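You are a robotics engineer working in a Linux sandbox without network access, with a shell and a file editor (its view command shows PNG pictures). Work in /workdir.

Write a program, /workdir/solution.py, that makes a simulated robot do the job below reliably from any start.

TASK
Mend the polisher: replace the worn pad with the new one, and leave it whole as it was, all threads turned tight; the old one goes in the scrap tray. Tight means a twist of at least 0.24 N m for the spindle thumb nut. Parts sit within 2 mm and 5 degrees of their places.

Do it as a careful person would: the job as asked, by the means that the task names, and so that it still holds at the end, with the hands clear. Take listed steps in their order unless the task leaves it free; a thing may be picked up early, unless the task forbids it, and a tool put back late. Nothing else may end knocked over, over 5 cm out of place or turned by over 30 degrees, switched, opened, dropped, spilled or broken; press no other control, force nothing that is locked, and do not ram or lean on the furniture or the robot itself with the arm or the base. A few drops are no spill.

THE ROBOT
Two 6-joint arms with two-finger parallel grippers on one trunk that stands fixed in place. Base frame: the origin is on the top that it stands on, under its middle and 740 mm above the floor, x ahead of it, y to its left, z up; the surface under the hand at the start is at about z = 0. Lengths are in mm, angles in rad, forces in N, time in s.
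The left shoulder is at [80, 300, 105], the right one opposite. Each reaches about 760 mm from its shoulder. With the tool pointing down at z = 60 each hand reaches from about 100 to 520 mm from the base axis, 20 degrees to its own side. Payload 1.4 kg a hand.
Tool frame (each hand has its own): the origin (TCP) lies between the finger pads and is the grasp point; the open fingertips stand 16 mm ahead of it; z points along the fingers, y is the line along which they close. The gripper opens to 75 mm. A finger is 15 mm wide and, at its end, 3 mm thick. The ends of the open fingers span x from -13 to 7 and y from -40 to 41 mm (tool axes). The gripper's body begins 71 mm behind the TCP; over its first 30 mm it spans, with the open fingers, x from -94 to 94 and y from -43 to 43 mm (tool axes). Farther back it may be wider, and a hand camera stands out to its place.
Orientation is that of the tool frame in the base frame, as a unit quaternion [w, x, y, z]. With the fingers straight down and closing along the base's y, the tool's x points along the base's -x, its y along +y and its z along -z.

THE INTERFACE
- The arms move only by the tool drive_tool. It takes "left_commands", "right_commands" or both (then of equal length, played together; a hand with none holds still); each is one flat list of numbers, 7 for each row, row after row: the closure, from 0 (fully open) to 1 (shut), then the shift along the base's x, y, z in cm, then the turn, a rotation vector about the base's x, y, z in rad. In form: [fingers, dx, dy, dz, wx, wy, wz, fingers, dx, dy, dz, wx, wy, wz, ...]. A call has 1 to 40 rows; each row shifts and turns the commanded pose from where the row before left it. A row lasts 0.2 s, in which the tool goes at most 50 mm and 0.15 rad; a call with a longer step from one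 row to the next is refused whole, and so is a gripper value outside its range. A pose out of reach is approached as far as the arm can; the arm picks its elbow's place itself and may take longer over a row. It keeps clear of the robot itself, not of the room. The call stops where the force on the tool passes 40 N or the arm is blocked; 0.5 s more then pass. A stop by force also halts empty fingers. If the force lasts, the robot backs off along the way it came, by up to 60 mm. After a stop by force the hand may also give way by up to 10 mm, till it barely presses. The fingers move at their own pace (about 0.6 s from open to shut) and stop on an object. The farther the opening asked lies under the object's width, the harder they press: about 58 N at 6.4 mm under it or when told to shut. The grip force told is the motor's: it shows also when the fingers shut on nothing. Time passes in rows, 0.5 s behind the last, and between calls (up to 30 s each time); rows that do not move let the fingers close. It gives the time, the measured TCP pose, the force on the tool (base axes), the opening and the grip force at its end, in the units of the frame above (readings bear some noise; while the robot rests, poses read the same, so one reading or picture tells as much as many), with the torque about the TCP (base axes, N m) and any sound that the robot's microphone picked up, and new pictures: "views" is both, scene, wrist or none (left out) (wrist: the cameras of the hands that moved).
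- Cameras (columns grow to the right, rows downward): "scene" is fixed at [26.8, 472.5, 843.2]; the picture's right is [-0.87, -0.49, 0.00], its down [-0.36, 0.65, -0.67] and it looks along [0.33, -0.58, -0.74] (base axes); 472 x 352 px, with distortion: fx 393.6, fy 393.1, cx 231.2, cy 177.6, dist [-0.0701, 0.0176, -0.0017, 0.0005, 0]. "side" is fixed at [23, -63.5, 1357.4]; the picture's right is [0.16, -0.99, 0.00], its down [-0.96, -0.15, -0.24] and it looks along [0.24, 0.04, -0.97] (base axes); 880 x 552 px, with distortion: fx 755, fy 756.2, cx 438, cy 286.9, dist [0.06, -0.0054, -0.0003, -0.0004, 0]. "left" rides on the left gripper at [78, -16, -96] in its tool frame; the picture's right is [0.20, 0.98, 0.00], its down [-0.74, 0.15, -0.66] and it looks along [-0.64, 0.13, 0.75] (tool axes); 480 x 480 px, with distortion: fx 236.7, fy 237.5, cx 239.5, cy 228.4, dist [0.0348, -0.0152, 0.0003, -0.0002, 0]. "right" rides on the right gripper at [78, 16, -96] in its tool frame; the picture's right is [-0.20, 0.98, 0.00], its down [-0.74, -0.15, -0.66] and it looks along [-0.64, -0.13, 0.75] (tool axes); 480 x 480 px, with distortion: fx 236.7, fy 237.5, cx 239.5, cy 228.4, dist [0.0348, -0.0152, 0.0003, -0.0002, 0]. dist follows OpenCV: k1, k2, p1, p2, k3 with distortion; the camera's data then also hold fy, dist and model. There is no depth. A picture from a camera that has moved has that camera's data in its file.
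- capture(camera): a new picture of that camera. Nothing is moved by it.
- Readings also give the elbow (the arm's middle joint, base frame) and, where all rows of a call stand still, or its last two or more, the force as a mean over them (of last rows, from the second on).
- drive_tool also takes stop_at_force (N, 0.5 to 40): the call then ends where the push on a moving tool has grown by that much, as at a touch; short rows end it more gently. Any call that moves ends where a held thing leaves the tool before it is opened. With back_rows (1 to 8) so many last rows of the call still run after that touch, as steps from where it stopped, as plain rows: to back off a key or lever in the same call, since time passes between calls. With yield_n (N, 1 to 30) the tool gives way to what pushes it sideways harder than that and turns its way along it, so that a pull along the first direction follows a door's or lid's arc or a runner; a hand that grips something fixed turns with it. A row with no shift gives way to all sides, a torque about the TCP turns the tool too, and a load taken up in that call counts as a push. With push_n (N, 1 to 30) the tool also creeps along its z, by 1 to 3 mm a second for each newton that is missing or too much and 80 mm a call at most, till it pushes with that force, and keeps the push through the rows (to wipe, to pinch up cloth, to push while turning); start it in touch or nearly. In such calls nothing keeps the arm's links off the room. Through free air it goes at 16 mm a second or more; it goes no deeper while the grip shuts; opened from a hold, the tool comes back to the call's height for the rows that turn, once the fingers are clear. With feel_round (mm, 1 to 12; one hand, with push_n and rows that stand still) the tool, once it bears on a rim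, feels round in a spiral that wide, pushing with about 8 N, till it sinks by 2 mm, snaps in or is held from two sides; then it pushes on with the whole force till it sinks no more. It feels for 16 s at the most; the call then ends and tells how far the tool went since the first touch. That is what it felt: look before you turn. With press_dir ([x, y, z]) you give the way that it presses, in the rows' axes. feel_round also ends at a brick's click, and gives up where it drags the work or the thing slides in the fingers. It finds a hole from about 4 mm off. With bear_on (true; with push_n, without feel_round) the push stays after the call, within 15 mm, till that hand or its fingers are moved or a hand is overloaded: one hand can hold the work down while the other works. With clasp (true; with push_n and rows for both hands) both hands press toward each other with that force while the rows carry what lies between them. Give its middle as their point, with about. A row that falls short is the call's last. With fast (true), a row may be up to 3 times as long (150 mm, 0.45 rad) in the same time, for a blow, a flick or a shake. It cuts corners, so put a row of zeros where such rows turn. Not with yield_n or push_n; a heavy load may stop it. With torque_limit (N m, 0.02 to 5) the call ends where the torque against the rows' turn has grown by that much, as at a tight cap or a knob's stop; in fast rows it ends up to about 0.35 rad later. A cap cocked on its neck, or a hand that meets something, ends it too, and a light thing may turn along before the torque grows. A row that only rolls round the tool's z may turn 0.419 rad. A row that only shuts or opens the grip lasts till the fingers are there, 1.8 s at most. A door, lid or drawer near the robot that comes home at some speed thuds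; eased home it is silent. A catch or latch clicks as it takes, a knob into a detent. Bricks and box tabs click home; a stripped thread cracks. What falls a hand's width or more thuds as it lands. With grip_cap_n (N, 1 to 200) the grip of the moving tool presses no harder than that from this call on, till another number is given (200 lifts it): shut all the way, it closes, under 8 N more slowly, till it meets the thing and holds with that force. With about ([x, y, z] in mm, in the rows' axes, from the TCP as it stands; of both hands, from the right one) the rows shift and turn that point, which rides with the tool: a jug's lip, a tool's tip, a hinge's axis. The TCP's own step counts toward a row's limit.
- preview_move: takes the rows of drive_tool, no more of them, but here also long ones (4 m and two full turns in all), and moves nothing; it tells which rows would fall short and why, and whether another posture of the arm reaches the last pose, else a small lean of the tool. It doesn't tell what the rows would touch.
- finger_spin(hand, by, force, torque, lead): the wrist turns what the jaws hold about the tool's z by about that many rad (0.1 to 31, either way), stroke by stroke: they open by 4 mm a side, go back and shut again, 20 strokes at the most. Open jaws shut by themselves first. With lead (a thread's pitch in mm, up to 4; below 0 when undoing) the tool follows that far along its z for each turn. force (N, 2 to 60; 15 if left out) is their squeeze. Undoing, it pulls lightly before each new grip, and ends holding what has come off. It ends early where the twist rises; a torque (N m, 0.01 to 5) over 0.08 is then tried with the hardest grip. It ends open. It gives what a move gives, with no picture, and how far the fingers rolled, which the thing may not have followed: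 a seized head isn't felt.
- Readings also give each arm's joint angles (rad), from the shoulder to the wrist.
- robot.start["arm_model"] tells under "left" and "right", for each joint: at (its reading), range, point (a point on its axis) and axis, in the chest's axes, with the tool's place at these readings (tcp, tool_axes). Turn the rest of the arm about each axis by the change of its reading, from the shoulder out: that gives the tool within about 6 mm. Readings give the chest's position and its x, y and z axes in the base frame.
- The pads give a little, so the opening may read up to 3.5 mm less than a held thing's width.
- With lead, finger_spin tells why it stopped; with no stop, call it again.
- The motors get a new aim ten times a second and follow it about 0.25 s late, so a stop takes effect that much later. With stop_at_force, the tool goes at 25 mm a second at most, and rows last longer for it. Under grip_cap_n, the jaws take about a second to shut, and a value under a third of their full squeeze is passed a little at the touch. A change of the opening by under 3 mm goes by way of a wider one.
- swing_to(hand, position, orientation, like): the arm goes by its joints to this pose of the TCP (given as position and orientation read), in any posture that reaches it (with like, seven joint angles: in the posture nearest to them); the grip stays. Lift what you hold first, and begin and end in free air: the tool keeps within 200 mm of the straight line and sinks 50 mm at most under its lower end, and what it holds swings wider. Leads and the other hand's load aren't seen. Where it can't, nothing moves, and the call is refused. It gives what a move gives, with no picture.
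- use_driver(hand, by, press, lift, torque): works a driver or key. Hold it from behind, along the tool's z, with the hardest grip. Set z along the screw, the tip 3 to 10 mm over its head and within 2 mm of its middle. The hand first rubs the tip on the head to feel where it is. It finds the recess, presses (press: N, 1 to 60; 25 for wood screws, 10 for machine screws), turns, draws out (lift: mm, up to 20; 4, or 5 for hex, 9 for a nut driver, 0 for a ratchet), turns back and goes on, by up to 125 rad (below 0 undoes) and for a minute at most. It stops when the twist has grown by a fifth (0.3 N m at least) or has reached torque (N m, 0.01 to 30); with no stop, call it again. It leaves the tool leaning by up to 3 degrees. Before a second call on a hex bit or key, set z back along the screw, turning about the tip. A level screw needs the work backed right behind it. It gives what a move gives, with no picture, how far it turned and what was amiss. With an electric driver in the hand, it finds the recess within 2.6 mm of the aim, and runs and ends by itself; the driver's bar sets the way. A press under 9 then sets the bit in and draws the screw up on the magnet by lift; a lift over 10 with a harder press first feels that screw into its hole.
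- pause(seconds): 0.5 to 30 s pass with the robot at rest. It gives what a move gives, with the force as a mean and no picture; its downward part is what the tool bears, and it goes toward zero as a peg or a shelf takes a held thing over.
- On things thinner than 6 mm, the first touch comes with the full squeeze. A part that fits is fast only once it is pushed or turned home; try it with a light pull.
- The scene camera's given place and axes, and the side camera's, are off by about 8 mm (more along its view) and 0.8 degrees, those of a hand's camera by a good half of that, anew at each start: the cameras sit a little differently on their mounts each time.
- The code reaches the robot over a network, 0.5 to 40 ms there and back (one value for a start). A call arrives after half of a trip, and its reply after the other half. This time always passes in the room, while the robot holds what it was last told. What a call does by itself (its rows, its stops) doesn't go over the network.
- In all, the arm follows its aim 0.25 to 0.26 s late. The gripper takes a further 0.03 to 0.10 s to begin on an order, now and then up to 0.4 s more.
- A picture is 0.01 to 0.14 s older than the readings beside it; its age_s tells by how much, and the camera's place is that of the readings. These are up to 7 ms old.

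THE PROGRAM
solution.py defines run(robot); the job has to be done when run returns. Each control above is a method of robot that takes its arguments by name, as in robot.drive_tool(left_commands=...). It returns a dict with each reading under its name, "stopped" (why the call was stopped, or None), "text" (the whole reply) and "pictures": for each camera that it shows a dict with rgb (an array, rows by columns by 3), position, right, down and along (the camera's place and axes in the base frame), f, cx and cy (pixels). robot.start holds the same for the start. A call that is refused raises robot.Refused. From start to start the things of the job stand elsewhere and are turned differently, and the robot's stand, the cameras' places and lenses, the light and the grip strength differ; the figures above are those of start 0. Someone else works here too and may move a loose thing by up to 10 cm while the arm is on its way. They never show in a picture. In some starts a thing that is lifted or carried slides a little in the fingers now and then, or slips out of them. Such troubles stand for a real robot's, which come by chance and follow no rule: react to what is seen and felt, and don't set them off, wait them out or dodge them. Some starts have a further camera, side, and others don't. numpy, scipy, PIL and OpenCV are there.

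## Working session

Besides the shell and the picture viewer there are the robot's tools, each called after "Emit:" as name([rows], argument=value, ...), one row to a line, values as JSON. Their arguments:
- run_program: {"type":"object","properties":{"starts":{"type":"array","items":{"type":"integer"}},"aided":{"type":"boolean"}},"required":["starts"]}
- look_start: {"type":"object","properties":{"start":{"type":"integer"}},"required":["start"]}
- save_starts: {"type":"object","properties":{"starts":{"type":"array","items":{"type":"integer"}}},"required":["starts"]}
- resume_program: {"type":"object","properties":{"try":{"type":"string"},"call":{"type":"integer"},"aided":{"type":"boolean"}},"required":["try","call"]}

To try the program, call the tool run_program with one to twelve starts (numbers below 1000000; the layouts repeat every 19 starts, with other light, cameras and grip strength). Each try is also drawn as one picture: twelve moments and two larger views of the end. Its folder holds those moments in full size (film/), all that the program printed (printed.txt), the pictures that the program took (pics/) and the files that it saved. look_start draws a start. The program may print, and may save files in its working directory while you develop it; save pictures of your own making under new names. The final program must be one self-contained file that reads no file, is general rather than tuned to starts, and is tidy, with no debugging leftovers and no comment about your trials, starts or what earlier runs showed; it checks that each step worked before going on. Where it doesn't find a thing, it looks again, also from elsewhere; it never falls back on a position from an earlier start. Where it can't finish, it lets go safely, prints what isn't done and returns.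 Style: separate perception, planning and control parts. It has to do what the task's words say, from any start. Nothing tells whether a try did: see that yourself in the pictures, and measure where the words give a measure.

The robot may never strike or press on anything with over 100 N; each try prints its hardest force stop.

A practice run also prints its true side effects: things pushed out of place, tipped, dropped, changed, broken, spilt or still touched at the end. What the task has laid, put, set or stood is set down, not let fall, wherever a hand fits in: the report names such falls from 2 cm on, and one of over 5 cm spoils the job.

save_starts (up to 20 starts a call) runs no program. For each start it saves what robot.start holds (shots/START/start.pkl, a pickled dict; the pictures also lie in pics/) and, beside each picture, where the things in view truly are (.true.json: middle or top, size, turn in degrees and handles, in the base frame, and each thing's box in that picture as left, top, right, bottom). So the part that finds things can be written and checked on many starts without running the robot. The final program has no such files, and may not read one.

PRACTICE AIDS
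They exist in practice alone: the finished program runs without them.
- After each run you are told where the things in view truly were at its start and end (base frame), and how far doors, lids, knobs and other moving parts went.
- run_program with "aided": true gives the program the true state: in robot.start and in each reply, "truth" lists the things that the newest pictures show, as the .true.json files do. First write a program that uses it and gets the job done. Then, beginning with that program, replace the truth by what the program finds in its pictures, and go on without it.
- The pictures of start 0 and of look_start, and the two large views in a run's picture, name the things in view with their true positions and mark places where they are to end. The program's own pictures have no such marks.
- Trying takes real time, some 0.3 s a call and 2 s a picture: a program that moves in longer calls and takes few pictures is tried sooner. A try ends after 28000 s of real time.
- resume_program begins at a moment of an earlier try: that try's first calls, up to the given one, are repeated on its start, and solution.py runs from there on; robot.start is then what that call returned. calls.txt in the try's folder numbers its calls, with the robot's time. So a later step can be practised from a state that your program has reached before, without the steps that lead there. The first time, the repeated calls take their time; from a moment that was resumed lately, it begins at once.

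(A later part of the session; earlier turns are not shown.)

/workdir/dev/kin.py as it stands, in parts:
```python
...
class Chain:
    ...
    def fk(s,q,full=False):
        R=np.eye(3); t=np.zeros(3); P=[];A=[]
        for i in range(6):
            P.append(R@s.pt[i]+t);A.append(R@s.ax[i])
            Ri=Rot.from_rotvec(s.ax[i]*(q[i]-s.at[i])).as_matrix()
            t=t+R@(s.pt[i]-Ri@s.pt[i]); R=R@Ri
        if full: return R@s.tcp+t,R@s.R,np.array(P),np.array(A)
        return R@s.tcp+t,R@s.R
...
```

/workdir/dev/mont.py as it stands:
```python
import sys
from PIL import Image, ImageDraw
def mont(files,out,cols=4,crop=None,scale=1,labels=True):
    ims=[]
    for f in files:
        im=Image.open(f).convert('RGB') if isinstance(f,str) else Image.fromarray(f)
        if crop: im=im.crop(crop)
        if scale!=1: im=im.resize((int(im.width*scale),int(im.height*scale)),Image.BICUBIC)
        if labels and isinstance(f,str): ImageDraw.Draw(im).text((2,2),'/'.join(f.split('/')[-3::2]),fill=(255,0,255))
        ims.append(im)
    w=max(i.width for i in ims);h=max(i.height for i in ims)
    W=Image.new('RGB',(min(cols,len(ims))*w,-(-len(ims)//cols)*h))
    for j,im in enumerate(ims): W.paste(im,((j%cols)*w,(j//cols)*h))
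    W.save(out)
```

View /workdir/pics/m.png

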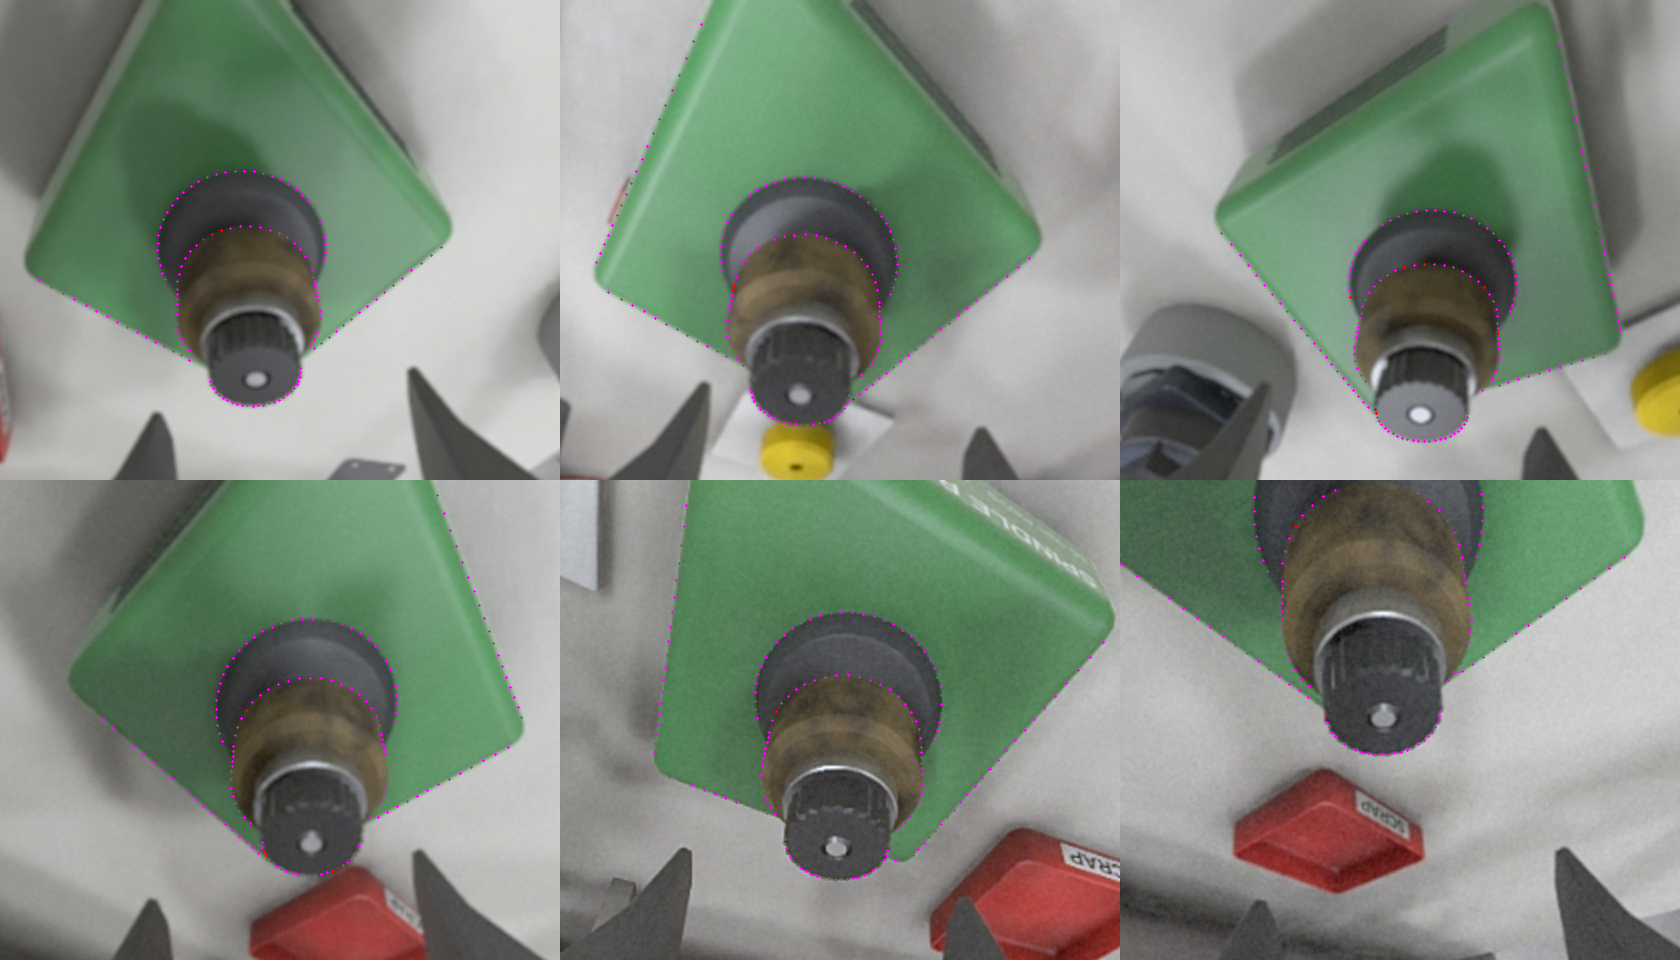

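```bash
cd /workdir
cat > dev/t9.py <<'EOF'
import sys,pickle; sys.path.insert(0,'dev')
from kin import *
D=pickle.load(open('dev/cal.pkl','rb'))
from itertools import groupby
for key,g in groupby(D,lambda d:(d['run'],d['h'])):
    g=list(g);A=[];y=[];W=np.array([1,1,1,200,200,200.])
    for d in g:
        p,R,P,Ax=d['chain'].fk(d['q'],True);J=np.vstack([np.cross(Ax,p-P).T,Ax.T])
        B=np.zeros((6,3));B[0,0]=B[1,1]=B[5,2]=1
        A.append(np.c_[J,B]*W[:,None]);y.append(d['fit'][0]*W)
    A=np.vstack(A);y=np.concatenate(y)
    pr=np.diag(1/np.array([.02,.02,.02,.05,.05,.05,.4,.4,.005])**2)*.5
    x=np.linalg.solve(A.T@A+pr,A.T@y);r=(y-A@x).reshape(-1,6)/W
    print(key[0][-7:],key[1][0],np.round(np.degrees(x[:6]),1),'res rms',np.round(np.sqrt((r**2).mean(0))*[1,1,1,57.3,57.3,57.3],2),'max',np.round(abs(r).max(0)*[1,1,1,57.3,57.3,57.3],1), 'fkerr',np.round(np.linalg.norm(p-d['T'][:3,3]),1))
    if 'start1' == key[0][-6:]:
        for d,rr in zip(g,r): print('   ',np.round(d['q'],2),np.round(rr*[1,1,1,57.3,57.3,57.3],1))
EOF
python3 dev/t9.py
```

```text
start17 r [-0.9 -0.8  0.9  1.2 -0.4  4.2] res rms [0.98 1.22 0.28 0.15 0.2  0.16] max [2.2 1.9 0.5 0.2 0.4 0.3] fkerr 0.3
start17 l [-0.6 -0.2 -0.1  1.2 -0.3 -0.6] res rms [1.37 0.93 0.31 0.1  0.1  0.15] max [2.3 2.  0.6 0.2 0.2 0.3] fkerr 0.3
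_start3 r [ 1.9 -0.7  0.6 -1.4  1.8 -0. ] res rms [1.08 1.01 0.31 0.16 0.18 0.16] max [2.2 1.5 0.6 0.3 0.4 0.2] fkerr 0.4
_start3 l [-1.1  0.7 -0.1  3.1  2.3  0.4] res rms [1.31 1.29 0.56 0.19 0.14 0.3 ] max [2.3 2.6 1.2 0.4 0.2 0.6] fkerr 0.6
_start6 r [ 0.3  1.4 -1.4  1.9  2.6 -4.4] res rms [0.82 1.41 1.29 0.08 0.1  0.19] max [1.9 2.8 2.5 0.2 0.1 0.4] fkerr 0.1
_start6 l [ 0.8 -0.5  1.2 -1.2  0.5 -0.5] res rms [0.99 0.6  0.57 0.12 0.18 0.25] max [1.4 1.2 1.3 0.2 0.3 0.4] fkerr 0.6
_start9 r [ 1.  -0.5  0.4 -0.9  0.7 -1.6] res rms [0.65 0.85 0.23 0.16 0.13 0.08] max [1.3 1.4 0.4 0.3 0.2 0.1] fkerr 0.6
_start9 l [ 1.2 -0.   0.   0.2  2.7  1.5] res rms [0.89 0.67 0.23 0.11 0.13 0.22] max [1.5 1.4 0.4 0.2 0.3 0.4] fkerr 0.8
_start1 r [-0.2 -0.1  0.5  0.5  0.2  0.1] res rms [0.83 0.84 0.36 0.13 0.13 0.2 ] max [1.7 2.2 0.7 0.4 0.3 0.5] fkerr 0.3
    [ 1.23  0.44  1.2   1.51  1.57 -0.01] [-0.8  0.2 -0.1 -0.   0.1  0.2]
    [ 1.28  0.41  1.22  1.51  1.57 -0.44] [ 1.4 -0.2 -0.4  0.1 -0.  -0.3]
    [ 1.34  0.36  1.3   1.49  1.57 -0.9 ] [ 1.3 -0.4 -0.4 -0.1  0.  -0.3]
    [ 1.36  0.27  1.42  1.45  1.56 -1.37] [ 1.7 -0.1 -0.4 -0.4  0.  -0.1]
    [ 1.34  0.35  1.31  1.48  1.57 -0.9 ] [-0.3 -0.  -0.4 -0.1 -0.   0.1]
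    [ 1.29  0.41  1.23  1.5   1.57 -0.44] [-0.5  0.1 -0.3 -0.1  0.  -0. ]
    [1.23 0.44 1.18 1.52 1.57 0.  ] [-0.5  0.5  0.1  0.1  0.1  0.2]
    [1.18 0.42 1.23 1.5  1.57 0.44] [-0.5  0.9  0.1  0.  -0.   0. ]
    [1.13 0.36 1.3  1.48 1.57 0.9 ] [-1.   1.2  0.5 -0.  -0.2  0.1]
    [1.11 0.28 1.41 1.46 1.57 1.37] [-1.   1.4  0.6  0.1 -0.3 -0. ]
    [1.12 0.35 1.3  1.48 1.57 0.9 ] [ 0.2  0.9  0.7  0.1 -0.3 -0.1]
    [1.18 0.41 1.23 1.5  1.57 0.45] [ 0.4  0.2  0.3  0.1 -0.  -0.3]
    [ 1.24  0.44  1.18  1.52  1.57 -0.  ] [ 1.1 -0.1 -0.1  0.1  0.1 -0.1]
    [ 1.23  0.19  1.51  1.2   1.57 -0.  ] [-0.2 -1.2  0.1 -0.1  0.1  0.2]
    [ 1.23 -0.04  1.8   0.89  1.57 -0.  ] [-0.4 -2.2 -0.3 -0.1  0.   0.5]
    [ 1.23  0.42  1.2   1.51  1.57 -0.  ] [-0.2 -0.1  0.1  0.   0.   0.1]
    [1.23 0.43 1.2  1.51 1.57 0.  ] [ 0.2 -0.2  0.2  0.  -0.   0. ]
```

```bash
cd /workdir; ls; ls src dev runs; cat src/a_geometry.py
```

```text
dev
pics
runs
shots
solution.py
src
start0
dev:
cal.pkl
e1.py
e2.py
e3.py
e4.py
kin.py
lib0.py
lib1.py
mont.py
p1.py
t1.py
t2.py
t3.py
t4.py
t5.py
t6.py
t7.py
t8.py
t9.py
vis0.py

runs:
002_start1
003_start1
004_start1
005_start17
005_start3
005_start6
005_start9

src:
a_geometry.py
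"""Replace the worn pad of a spindle polisher.

Perception fits outline models to the pictures, planning picks hands and hand
postures, control moves the arms, and the job strings the checked steps together.
Lengths are in mm, angles in rad; a pose is a 4 x 4 matrix.
"""
from collections import namedtuple
from functools import cached_property

import cv2
import numpy as np
from scipy.ndimage import gaussian_filter1d, map_coordinates
from scipy.spatial.transform import Rotation

# =============================================================================
# Geometry
# =============================================================================

UP = np.array([0.0, 0.0, 1.0])


def rotation(vector):
    return cv2.Rodrigues(np.array(vector, float))[0]


def rotation_vector(matrix):
    return Rotation.from_matrix(matrix).as_rotvec()


def pose(position=(0, 0, 0), axes=np.eye(3)):
    result = np.eye(4)
    result[:3, :3], result[:3, 3] = axes, position
    return result


def upright(x, y, z=0.0, yaw=0.0):
    return pose((x, y, z), rotation(UP * yaw))


def inverse(frame):
    return pose(-frame[:3, 3] @ frame[:3, :3], frame[:3, :3].T)


def carry(frame, points):
    return np.asarray(points, float) @ frame[:3, :3].T + frame[:3, 3]


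def nudge(frame, step):
    """Shift a pose by step[:3] and turn it about its own origin by step[3:]."""
    return pose(frame[:3, 3] + step[:3], rotation(step[3:]) @ frame[:3, :3])


def step_between(first, second):
    return np.r_[second[:3, 3] - first[:3, 3], rotation_vector(second[:3, :3] @ first[:3, :3].T)]


def unit(vectors):
    return vectors / np.maximum(np.linalg.norm(vectors, axis=-1, keepdims=True), 1e-9)


def spread(*sigmas):
    return np.diag(np.square(np.array(sigmas, float)))


def circle(count):
    angle = np.arange(count) * 2 * np.pi / count
    return np.c_[np.cos(angle), np.sin(angle), np.zeros(count)]


def grid(*axes):
    return np.stack(np.meshgrid(*axes, indexing="ij"), -1).reshape(-1, len(axes))
```

```bash
cd /workdir; cat dev/p1.py; cat dev/t8.py
```

```text
HOUSING_HALF, HOUSING_TOP, HOUSING_ROUND, COLLAR_RADIUS = 65.0, 50.0, 7.0, 34.1
FINGER = np.array([(-41.4, 1.2, -25), (-7.7, 0, 16), (5.3, 0, 16), (5.3, 2.8, 16), (5.5, 7.5, -11), (5.6, 20.3, -42)])
GREEN, WARM, DARK, ANY = range(4)
Edges = namedtuple("Edges", "points tangents outwards cue sign")
Fit = namedtuple("Fit", "frame information share")

class Picture:
    def __init__(self, data):
        rgb = data["rgb"].astype(np.float32)
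        sample = rgb[::4, ::4].reshape(-1, 3)
        top = sample.max(1)
        grey = sample[(top > np.median(top)) & (top < 250) & (sample.min(1) > 0.7 * top)]
        white = np.median(grey, 0) if len(grey) > 100 else np.full(3, 160, np.float32)
        self.rgb = rgb * (160 / white)
        self.focal = np.array([data["f"], data.get("fy", data["f"])])
        self.centre = np.array([data["cx"], data["cy"]])
        self.lens = np.array(data.get("dist", np.zeros(5)), float)
        axes = np.array([data["right"], data["down"], data["along"]]).T
        self.stated = pose(data["position"], Rotation.from_matrix(axes).as_matrix())

    @cached_property
    def cues(self):
        red, green, blue = cv2.split(self.rgb)
        return np.stack([green - (red + blue) / 2, red - blue, -self.rgb.max(2)])

    def project(self, points):
        depth = np.maximum(points[..., 2], 0.3 * np.linalg.norm(points, axis=-1))
        x, y = points[..., 0] / depth, points[..., 1] / depth
        k1, k2, p1, p2, k3 = self.lens
        r2 = x * x + y * y
        capped = np.minimum(r2, 2.5)
        gain = 1 + capped * (k1 + capped * (k2 + capped * k3))
        return np.stack([x * gain + 2 * p1 * x * y + p2 * (r2 + 2 * x * x),
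                         y * gain + p1 * (r2 + 2 * y * y) + 2 * p2 * x * y], -1) * self.focal + self.centre

    def inside(self, pixels, margin=4):
        return ((pixels >= margin) & (pixels < np.array(self.rgb.shape[1::-1]) - margin)).all(-1)

    def trace(self, edges, frame):
        points = carry(frame, edges.points)
        pixels = self.project(points)
        along = unit(self.project(points + 0.1 * edges.tangents @ frame[:3, :3].T) - pixels)
        normals = along[:, ::-1] * [1, -1]
        out = self.project(points + 0.1 * edges.outwards @ frame[:3, :3].T) - pixels
        return pixels, normals * np.where((normals * out).sum(1) < 0, -1, 1)[:, None]

    def search(self, edges, pixels, normals, reach):
        steps = np.arange(-reach - 2, reach + 2.01, 0.5)
        across = np.array([-1.2, 0, 1.2])[:, None, None, None] * (normals[:, ::-1] * [1, -1])[:, None]
        where = (pixels[:, None] + steps[:, None] * normals[:, None] + across).astype(np.float32)
        colours = cv2.remap(self.rgb, where.reshape(-1, len(steps), 2), None, cv2.INTER_LINEAR, borderMode=cv2.BORDER_REPLICATE)
        colours = colours.reshape(3, len(pixels), len(steps), 3).mean(0)
        colours = np.concatenate([colours, colours.max(2, keepdims=True)], 2)
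        red, green, blue, top = np.moveaxis(-2 * gaussian_filter1d(colours, 1.5, axis=1, order=1), 2, 0)
        slopes = np.stack([green - (red + blue) / 2, red - blue, -top, np.sqrt((red ** 2 + green ** 2 + blue ** 2) / 3)])
        rows = np.arange(len(pixels))
        slope = slopes[edges.cue, rows] * edges.sign[:, None]
        peaks = (slope[:, 1:-1] >= slope[:, :-2]) & (slope[:, 1:-1] > slope[:, 2:]) & (np.abs(steps[1:-1]) <= reach)
        merit = peaks * slope[:, 1:-1] * np.exp(-0.5 * (steps[1:-1] / reach) ** 2)
        best = merit.argmax(1) + 1
        a, b, c = (slope[rows, best + k] for k in (-1, 0, 1))
        offsets = steps[best] + 0.25 * (a - c) / np.minimum(a - 2 * b + c, -1e-6)
        found = merit.max(1) > 2.5
        return np.where(found, offsets, 0), found * np.minimum(b / 8, 1)

def edges_of(points, tangents, outwards, cue, sign=1):
    count = len(points)
    return Edges(points, tangents * np.ones((count, 1)), outwards * np.ones((count, 1)), np.full(count, cue), np.full(count, sign))
def join(groups): return Edges(*(np.concatenate(field) for field in zip(*groups)))
def select(edges, keep): return Edges(*(field[keep] for field in edges))
def ring_edges(radius, z, cue, sign=1, count=48):
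    out = circle(count)
    return edges_of(out * radius + UP * z, np.cross(UP, out), out, cue, sign)
def turned_outline(profile, eye, cue, sign=1, count=48):
    """Silhouette of a convex turned body; profile lists (radius, z) from the foot up."""
    line = np.array([(0, profile[0][1]), *profile, (0, profile[-1][1])], float)
    faces = unit(np.diff(line, axis=0))[:, ::-1] * [1, -1]
    groups = []
    for k, (radius, z) in enumerate(profile):
        ring = ring_edges(radius, z, cue, sign, count)
        lower, upper = (ring.outwards * n[0] + UP * n[1] for n in faces[k:k + 2])
        sight = eye - ring.points
        groups.append(select(ring._replace(outwards=lower + upper), (sight * lower).sum(1) * (sight * upper).sum(1) < 0))
    for low, high, n in zip(line[1:-2], line[2:-1], faces[1:-1]):
        cosine = (low @ n - eye[2] * n[1]) / (n[0] * np.hypot(*eye[:2]) + 1e-9)
        if abs(cosine) < 1:
            share = np.linspace(0, 1, int(np.linalg.norm(high - low) / 3) + 2)[1:-1, None]
            for side in (-1, 1):
                out = rotation(UP * (np.arctan2(eye[1], eye[0]) + side * np.arccos(cosine)))[:, 0]
                a, b = out * low[0] + UP * low[1], out * high[0] + UP * high[1]
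                groups.append(edges_of(a + share * (b - a), unit(b - a), out * n[0] + UP * n[1], cue, sign))
    return join(groups)
def turned_points(profile): return np.vstack([circle(24) * r + UP * z for r, z in profile])
def housing_outline(eye):
    groups = []
    inner = HOUSING_HALF - HOUSING_ROUND
    for out in circle(4):
        if eye @ out < HOUSING_HALF - 3:
            along = np.cross(UP, out)
            axis = out * inner + UP * (HOUSING_TOP - HOUSING_ROUND)
            sight = eye - axis - along * (eye @ along)
            sine = HOUSING_ROUND / np.linalg.norm(sight)
            normal = unit(sight) * sine + np.cross(along, unit(sight)) * np.sqrt(1 - sine ** 2)
            groups.append(edges_of(axis + normal * HOUSING_ROUND + np.outer(np.linspace(-inner, inner, 24), along), along, normal, GREEN))
    collar = ring_edges(COLLAR_RADIUS, HOUSING_TOP, GREEN, -1, 64)
    return join(groups + [select(collar, collar.outwards @ unit(eye * [1, 1, 0]) > -0.2)])
def finger_outline(width):
    groups = []
    for side in (-1, 1):
        corners = (FINGER + [0, width / 2, 0]) * [1, side, 1]
        outs = np.array([(-1, 0, 1), (0, -side, 0.5), (1, 0, 1), (0, side, 0), (0, side, 0)])
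        for a, b, out, count in zip(corners, corners[1:], outs, (12, 8, 5, 12, 6)):
            groups.append(edges_of(a + np.outer(np.linspace(0.2, 0.8, count), b - a), unit(b - a), out, DARK))
    return join(groups)
def finger_hulls(width):
    back = [(-60, 0, -50), (5.6, 0, -50), (5.6, 28, -55)]
    return [(np.vstack([FINGER[k], extra]) + [0, width / 2, 0]) * [1, side, 1]
            for side in (-1, 1) for k, extra in ((slice(0, 5), [(5.5, 0, -11)]), ([0, 4, 5], back))]
def unhidden(picture, edges, frame, covers, margin=2.5):
    """The edges that lie in the picture and outside all covers (convex point sets in the camera's frame)."""
    pixels = picture.project(carry(frame, edges.points))
    keep = picture.inside(pixels)
    for cover in covers:
        hull = cv2.convexHull(picture.project(cover).astype(np.float32))[:, 0]
        sides = unit(np.roll(hull, -1, 0) - hull)[:, ::-1] * [1, -1]
        keep &= ((pixels[:, None] - hull) * sides).sum(2).max(1) > margin
    return select(edges, keep)
def eye_of(frame): return inverse(frame)[:3, 3]
def fit_outline(picture, outline, place, prior, start, reaches, noise=0.5):
    """place(step)-> object frame in camera. prior = covariance of step."""
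    step = np.array(start, float); stiffness = np.linalg.inv(prior); probe = np.diag([1e-2] * 3 + [1e-4] * 3)
    for reach in reaches:
        frame = place(step)
        edges = outline(frame)
        if len(edges.points) < 8: return Fit(step, np.zeros((6, 6)), 0.0)
        pixels, normals = picture.trace(edges, frame)
        offsets, strength = picture.search(edges, pixels, normals, reach)
        slopes = np.stack([((picture.project(carry(place(step + d), edges.points)) - pixels) * normals).sum(1) / d.sum() for d in probe], 1)
        change = np.zeros(6); scale = max(0.4, reach / 6)
        for k in range(8):
            misses = offsets - slopes @ change
            weights = strength / (1 + (misses / (scale * max(1, 4 - k))) ** 2) / (2 * scale) ** 2
            information = slopes.T @ (slopes * weights[:, None])
            change = np.linalg.solve(information + stiffness, slopes.T @ (weights * offsets) - stiffness @ step)
        step = step + change
    fit_outline.last=(edges,pixels,normals,misses,strength)
    return Fit(step, information, np.mean((np.abs(misses) < 0.8) & (strength > 0)))
def best_shift(picture, edges, frame, span, blur=2.0):
    pixels, normals = picture.trace(edges, frame)
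    use = edges.cue != ANY
    shifts = grid(*[np.arange(-span, span + 0.1, blur * 1.25)] * 2)
    size = np.array(picture.rgb.shape[1::-1]) - 1
    def read(side):
        at = np.clip(np.rint((pixels + side * 2 * blur * normals)[use] + shifts[:, None]), 0, size).astype(int)
        return picture.cues[edges.cue[use], at[..., 1], at[..., 0]]
    scores = np.clip((read(-1) - read(1)) * edges.sign[use] / 20, -1, 1).mean(1)
    return scores.max(), shifts[scores.argmax()]
import sys,glob,time; sys.path.insert(0,'dev')
exec(open('src/a_geometry.py').read()+open('dev/p1.py').read())
from mont import mont
from kin import Chain
def toolpose(o,h):
    q=o[h+'_orientation'];return pose(o[h+'_position'],Rotation.from_quat([*q[1:],q[0]]).as_matrix())
def mount(o,h):
    pic=Picture(o['pictures'][h]);M=inverse(toolpose(o,h))@pic.stated;e=finger_outline(o[h+'_width'])
    best=[]
    for dz in range(-15,16,3):
        F=inverse(nudge(M,np.r_[M[:3,2]*dz,0,0,0]));s,sh=best_shift(pic,e,F,26,1.2)
        best.append((s,np.r_[M[:3,2]*dz-M[:3,:2]@sh*130/pic.focal[0],0,0,0]))
    f=fit_outline(pic,lambda F:e,lambda s:inverse(nudge(M,s)),spread(4,4,4,.008,.008,.008),max(best,key=lambda b:b[0])[1],(6,4,3,2,2))
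    print('mount',h,np.round(f.frame*[1,1,1,100,100,100],2),round(f.share,2))
    return nudge(M,f.frame)
G=dict(H=50.,rr=7.,rc=34.1,pr=26.,c0=4.,c1=4.,nr=15.6,nz=116.)
def stack(pic,covers):
    def outline(F):
        eye=eye_of(F)
        pad=[(G['pr']-G['c0'],68),(G['pr'],68+G['c0']),(G['pr'],93-G['c1']),(G['pr']-G['c1'],93)];fl=[(18,93),(18,102)];nut=[(G['nr'],102),(G['nr'],G['nz'])]
        cp,cf,cn=(carry(F,turned_points(p)) for p in(pad,fl,nut))
        return join([unhidden(pic,housing_outline(eye),F,covers+[cp,cf,cn]),unhidden(pic,turned_outline(pad,eye,WARM),F,covers+[cf,cn]),unhidden(pic,turned_outline(nut,eye,ANY),F,covers+[cf])])
    return outline
D=[]
for run in sorted(glob.glob('runs/005*'))+['runs/002_start1']:
    st=pickle=__import__('pickle');st=pickle.load(open(f"shots/{run.split('start')[1]}/start.pkl",'rb'))
    M={h:mount(st,h) for h in('left','right')}
    for t,h,o in pickle.load(open(run+'/log.pkl','rb')):
        if t!='snap' or h not in o['pictures'] or o[h+'_width']<70 or (t=='snap' and o[h+'_position'][1]<-45):continue
        tb=[x for x in o['truth'] if x['name']=='spindle polisher'][0];B=upright(*tb['centre'][:2],0,np.radians(tb['yaw']))
        pic=Picture(o['pictures'][h]);T=toolpose(o,h)
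        D.append(dict(pic=pic,T=T,B=B,M=M[h],h=h,run=run,q=np.delete(o[h+'_joint angles'],2),chain=Chain(st,h),covers=[carry(inverse(M[h]),c) for c in finger_hulls(o[h+'_width'])]))
def run_fit(d,first=True):
    pic=d['pic'];ol=stack(pic,d['covers']);place=lambda s:inverse(nudge(d['T'],s)@d['M'])@d['B']
    if first:
        F=place(np.zeros(6));sc,sh=best_shift(pic,ol(F),F,45,2.5)
        cam=d['T']@d['M'];s0=np.r_[-cam[:3,:2]@sh*carry(F,[0,0,60])[2]/pic.focal[0],0,0,0]
    f=fit_outline(pic,ol,place,spread(15,15,8,.07,.07,.07),s0 if first else d['fit'].frame,(14,12,9,6,4,3,2,2) if first else (3,2,2))
    d['fit']=f;d['last']=fit_outline.last
if __name__=='__main__':
  t0=time.time()
  for d in D: run_fit(d)
  print('time per fit',(time.time()-t0)/len(D),'shares',np.round([d['fit'].share for d in D],2))
  def cost():
    global HOUSING_TOP,HOUSING_ROUND,COLLAR_RADIUS
    HOUSING_TOP,HOUSING_ROUND,COLLAR_RADIUS=G['H'],G['rr'],G['rc']
    r=[]
    for d in D[::2]:
        run_fit(d,False);r.append(np.log1p((d['last'][3][d['last'][4]>0]/.4)**2))
    return np.concatenate(r).mean()
  for it in range(3):
    for k,s in(('H',.7),('rr',1),('rc',.2),('pr',.2),('c0',.8),('c1',.8),('nr',.2)):
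        c=[];g=G[k]
        for a in(-1,0,1): G[k]=g+a*s;c.append(cost())
        G[k]=g+s*np.clip(.5*(c[0]-c[2])/max(c[0]+c[2]-2*c[1],1e-4),-1.5,1.5)
    print({k:round(float(v),2) for k,v in G.items()},cost())
  for d in D: run_fit(d)
  print(np.round([d['fit'].share for d in D],2))
  for d in D[14:35]: print(d['run'][-7:],d['h'][0],np.round(d['fit'].frame*[1,1,1,57.3,57.3,57.3],1),np.round(np.sqrt(np.diag(np.linalg.inv(d['fit'].information)))*[1,1,1,57.3,57.3,57.3],1))
  pickle.dump([{k:(v if k!='fit' else tuple(v)) for k,v in d.items() if k not in('pic','last')} for d in D],open('dev/cal.pkl','wb'))
  ims=[]
  for j in (2,22,25,29,37,48):
    d=D[j];k=2;im=cv2.resize(np.clip(255*(d['pic'].rgb/255)**.7,0,255).astype(np.uint8),None,fx=k,fy=k,interpolation=cv2.INTER_CUBIC)
    e,px,n,ms,stg=d['last']
    for u,a,b in zip(px,ms,stg): cv2.circle(im,tuple(np.round((u+.5)*k-.5).astype(int)),1,(255,0,255) if abs(a)<.8 and b>0 else (255,0,0),-1)
    ims.append(im[:480,200:760])
  mont(ims,'pics/m.png',3)
```

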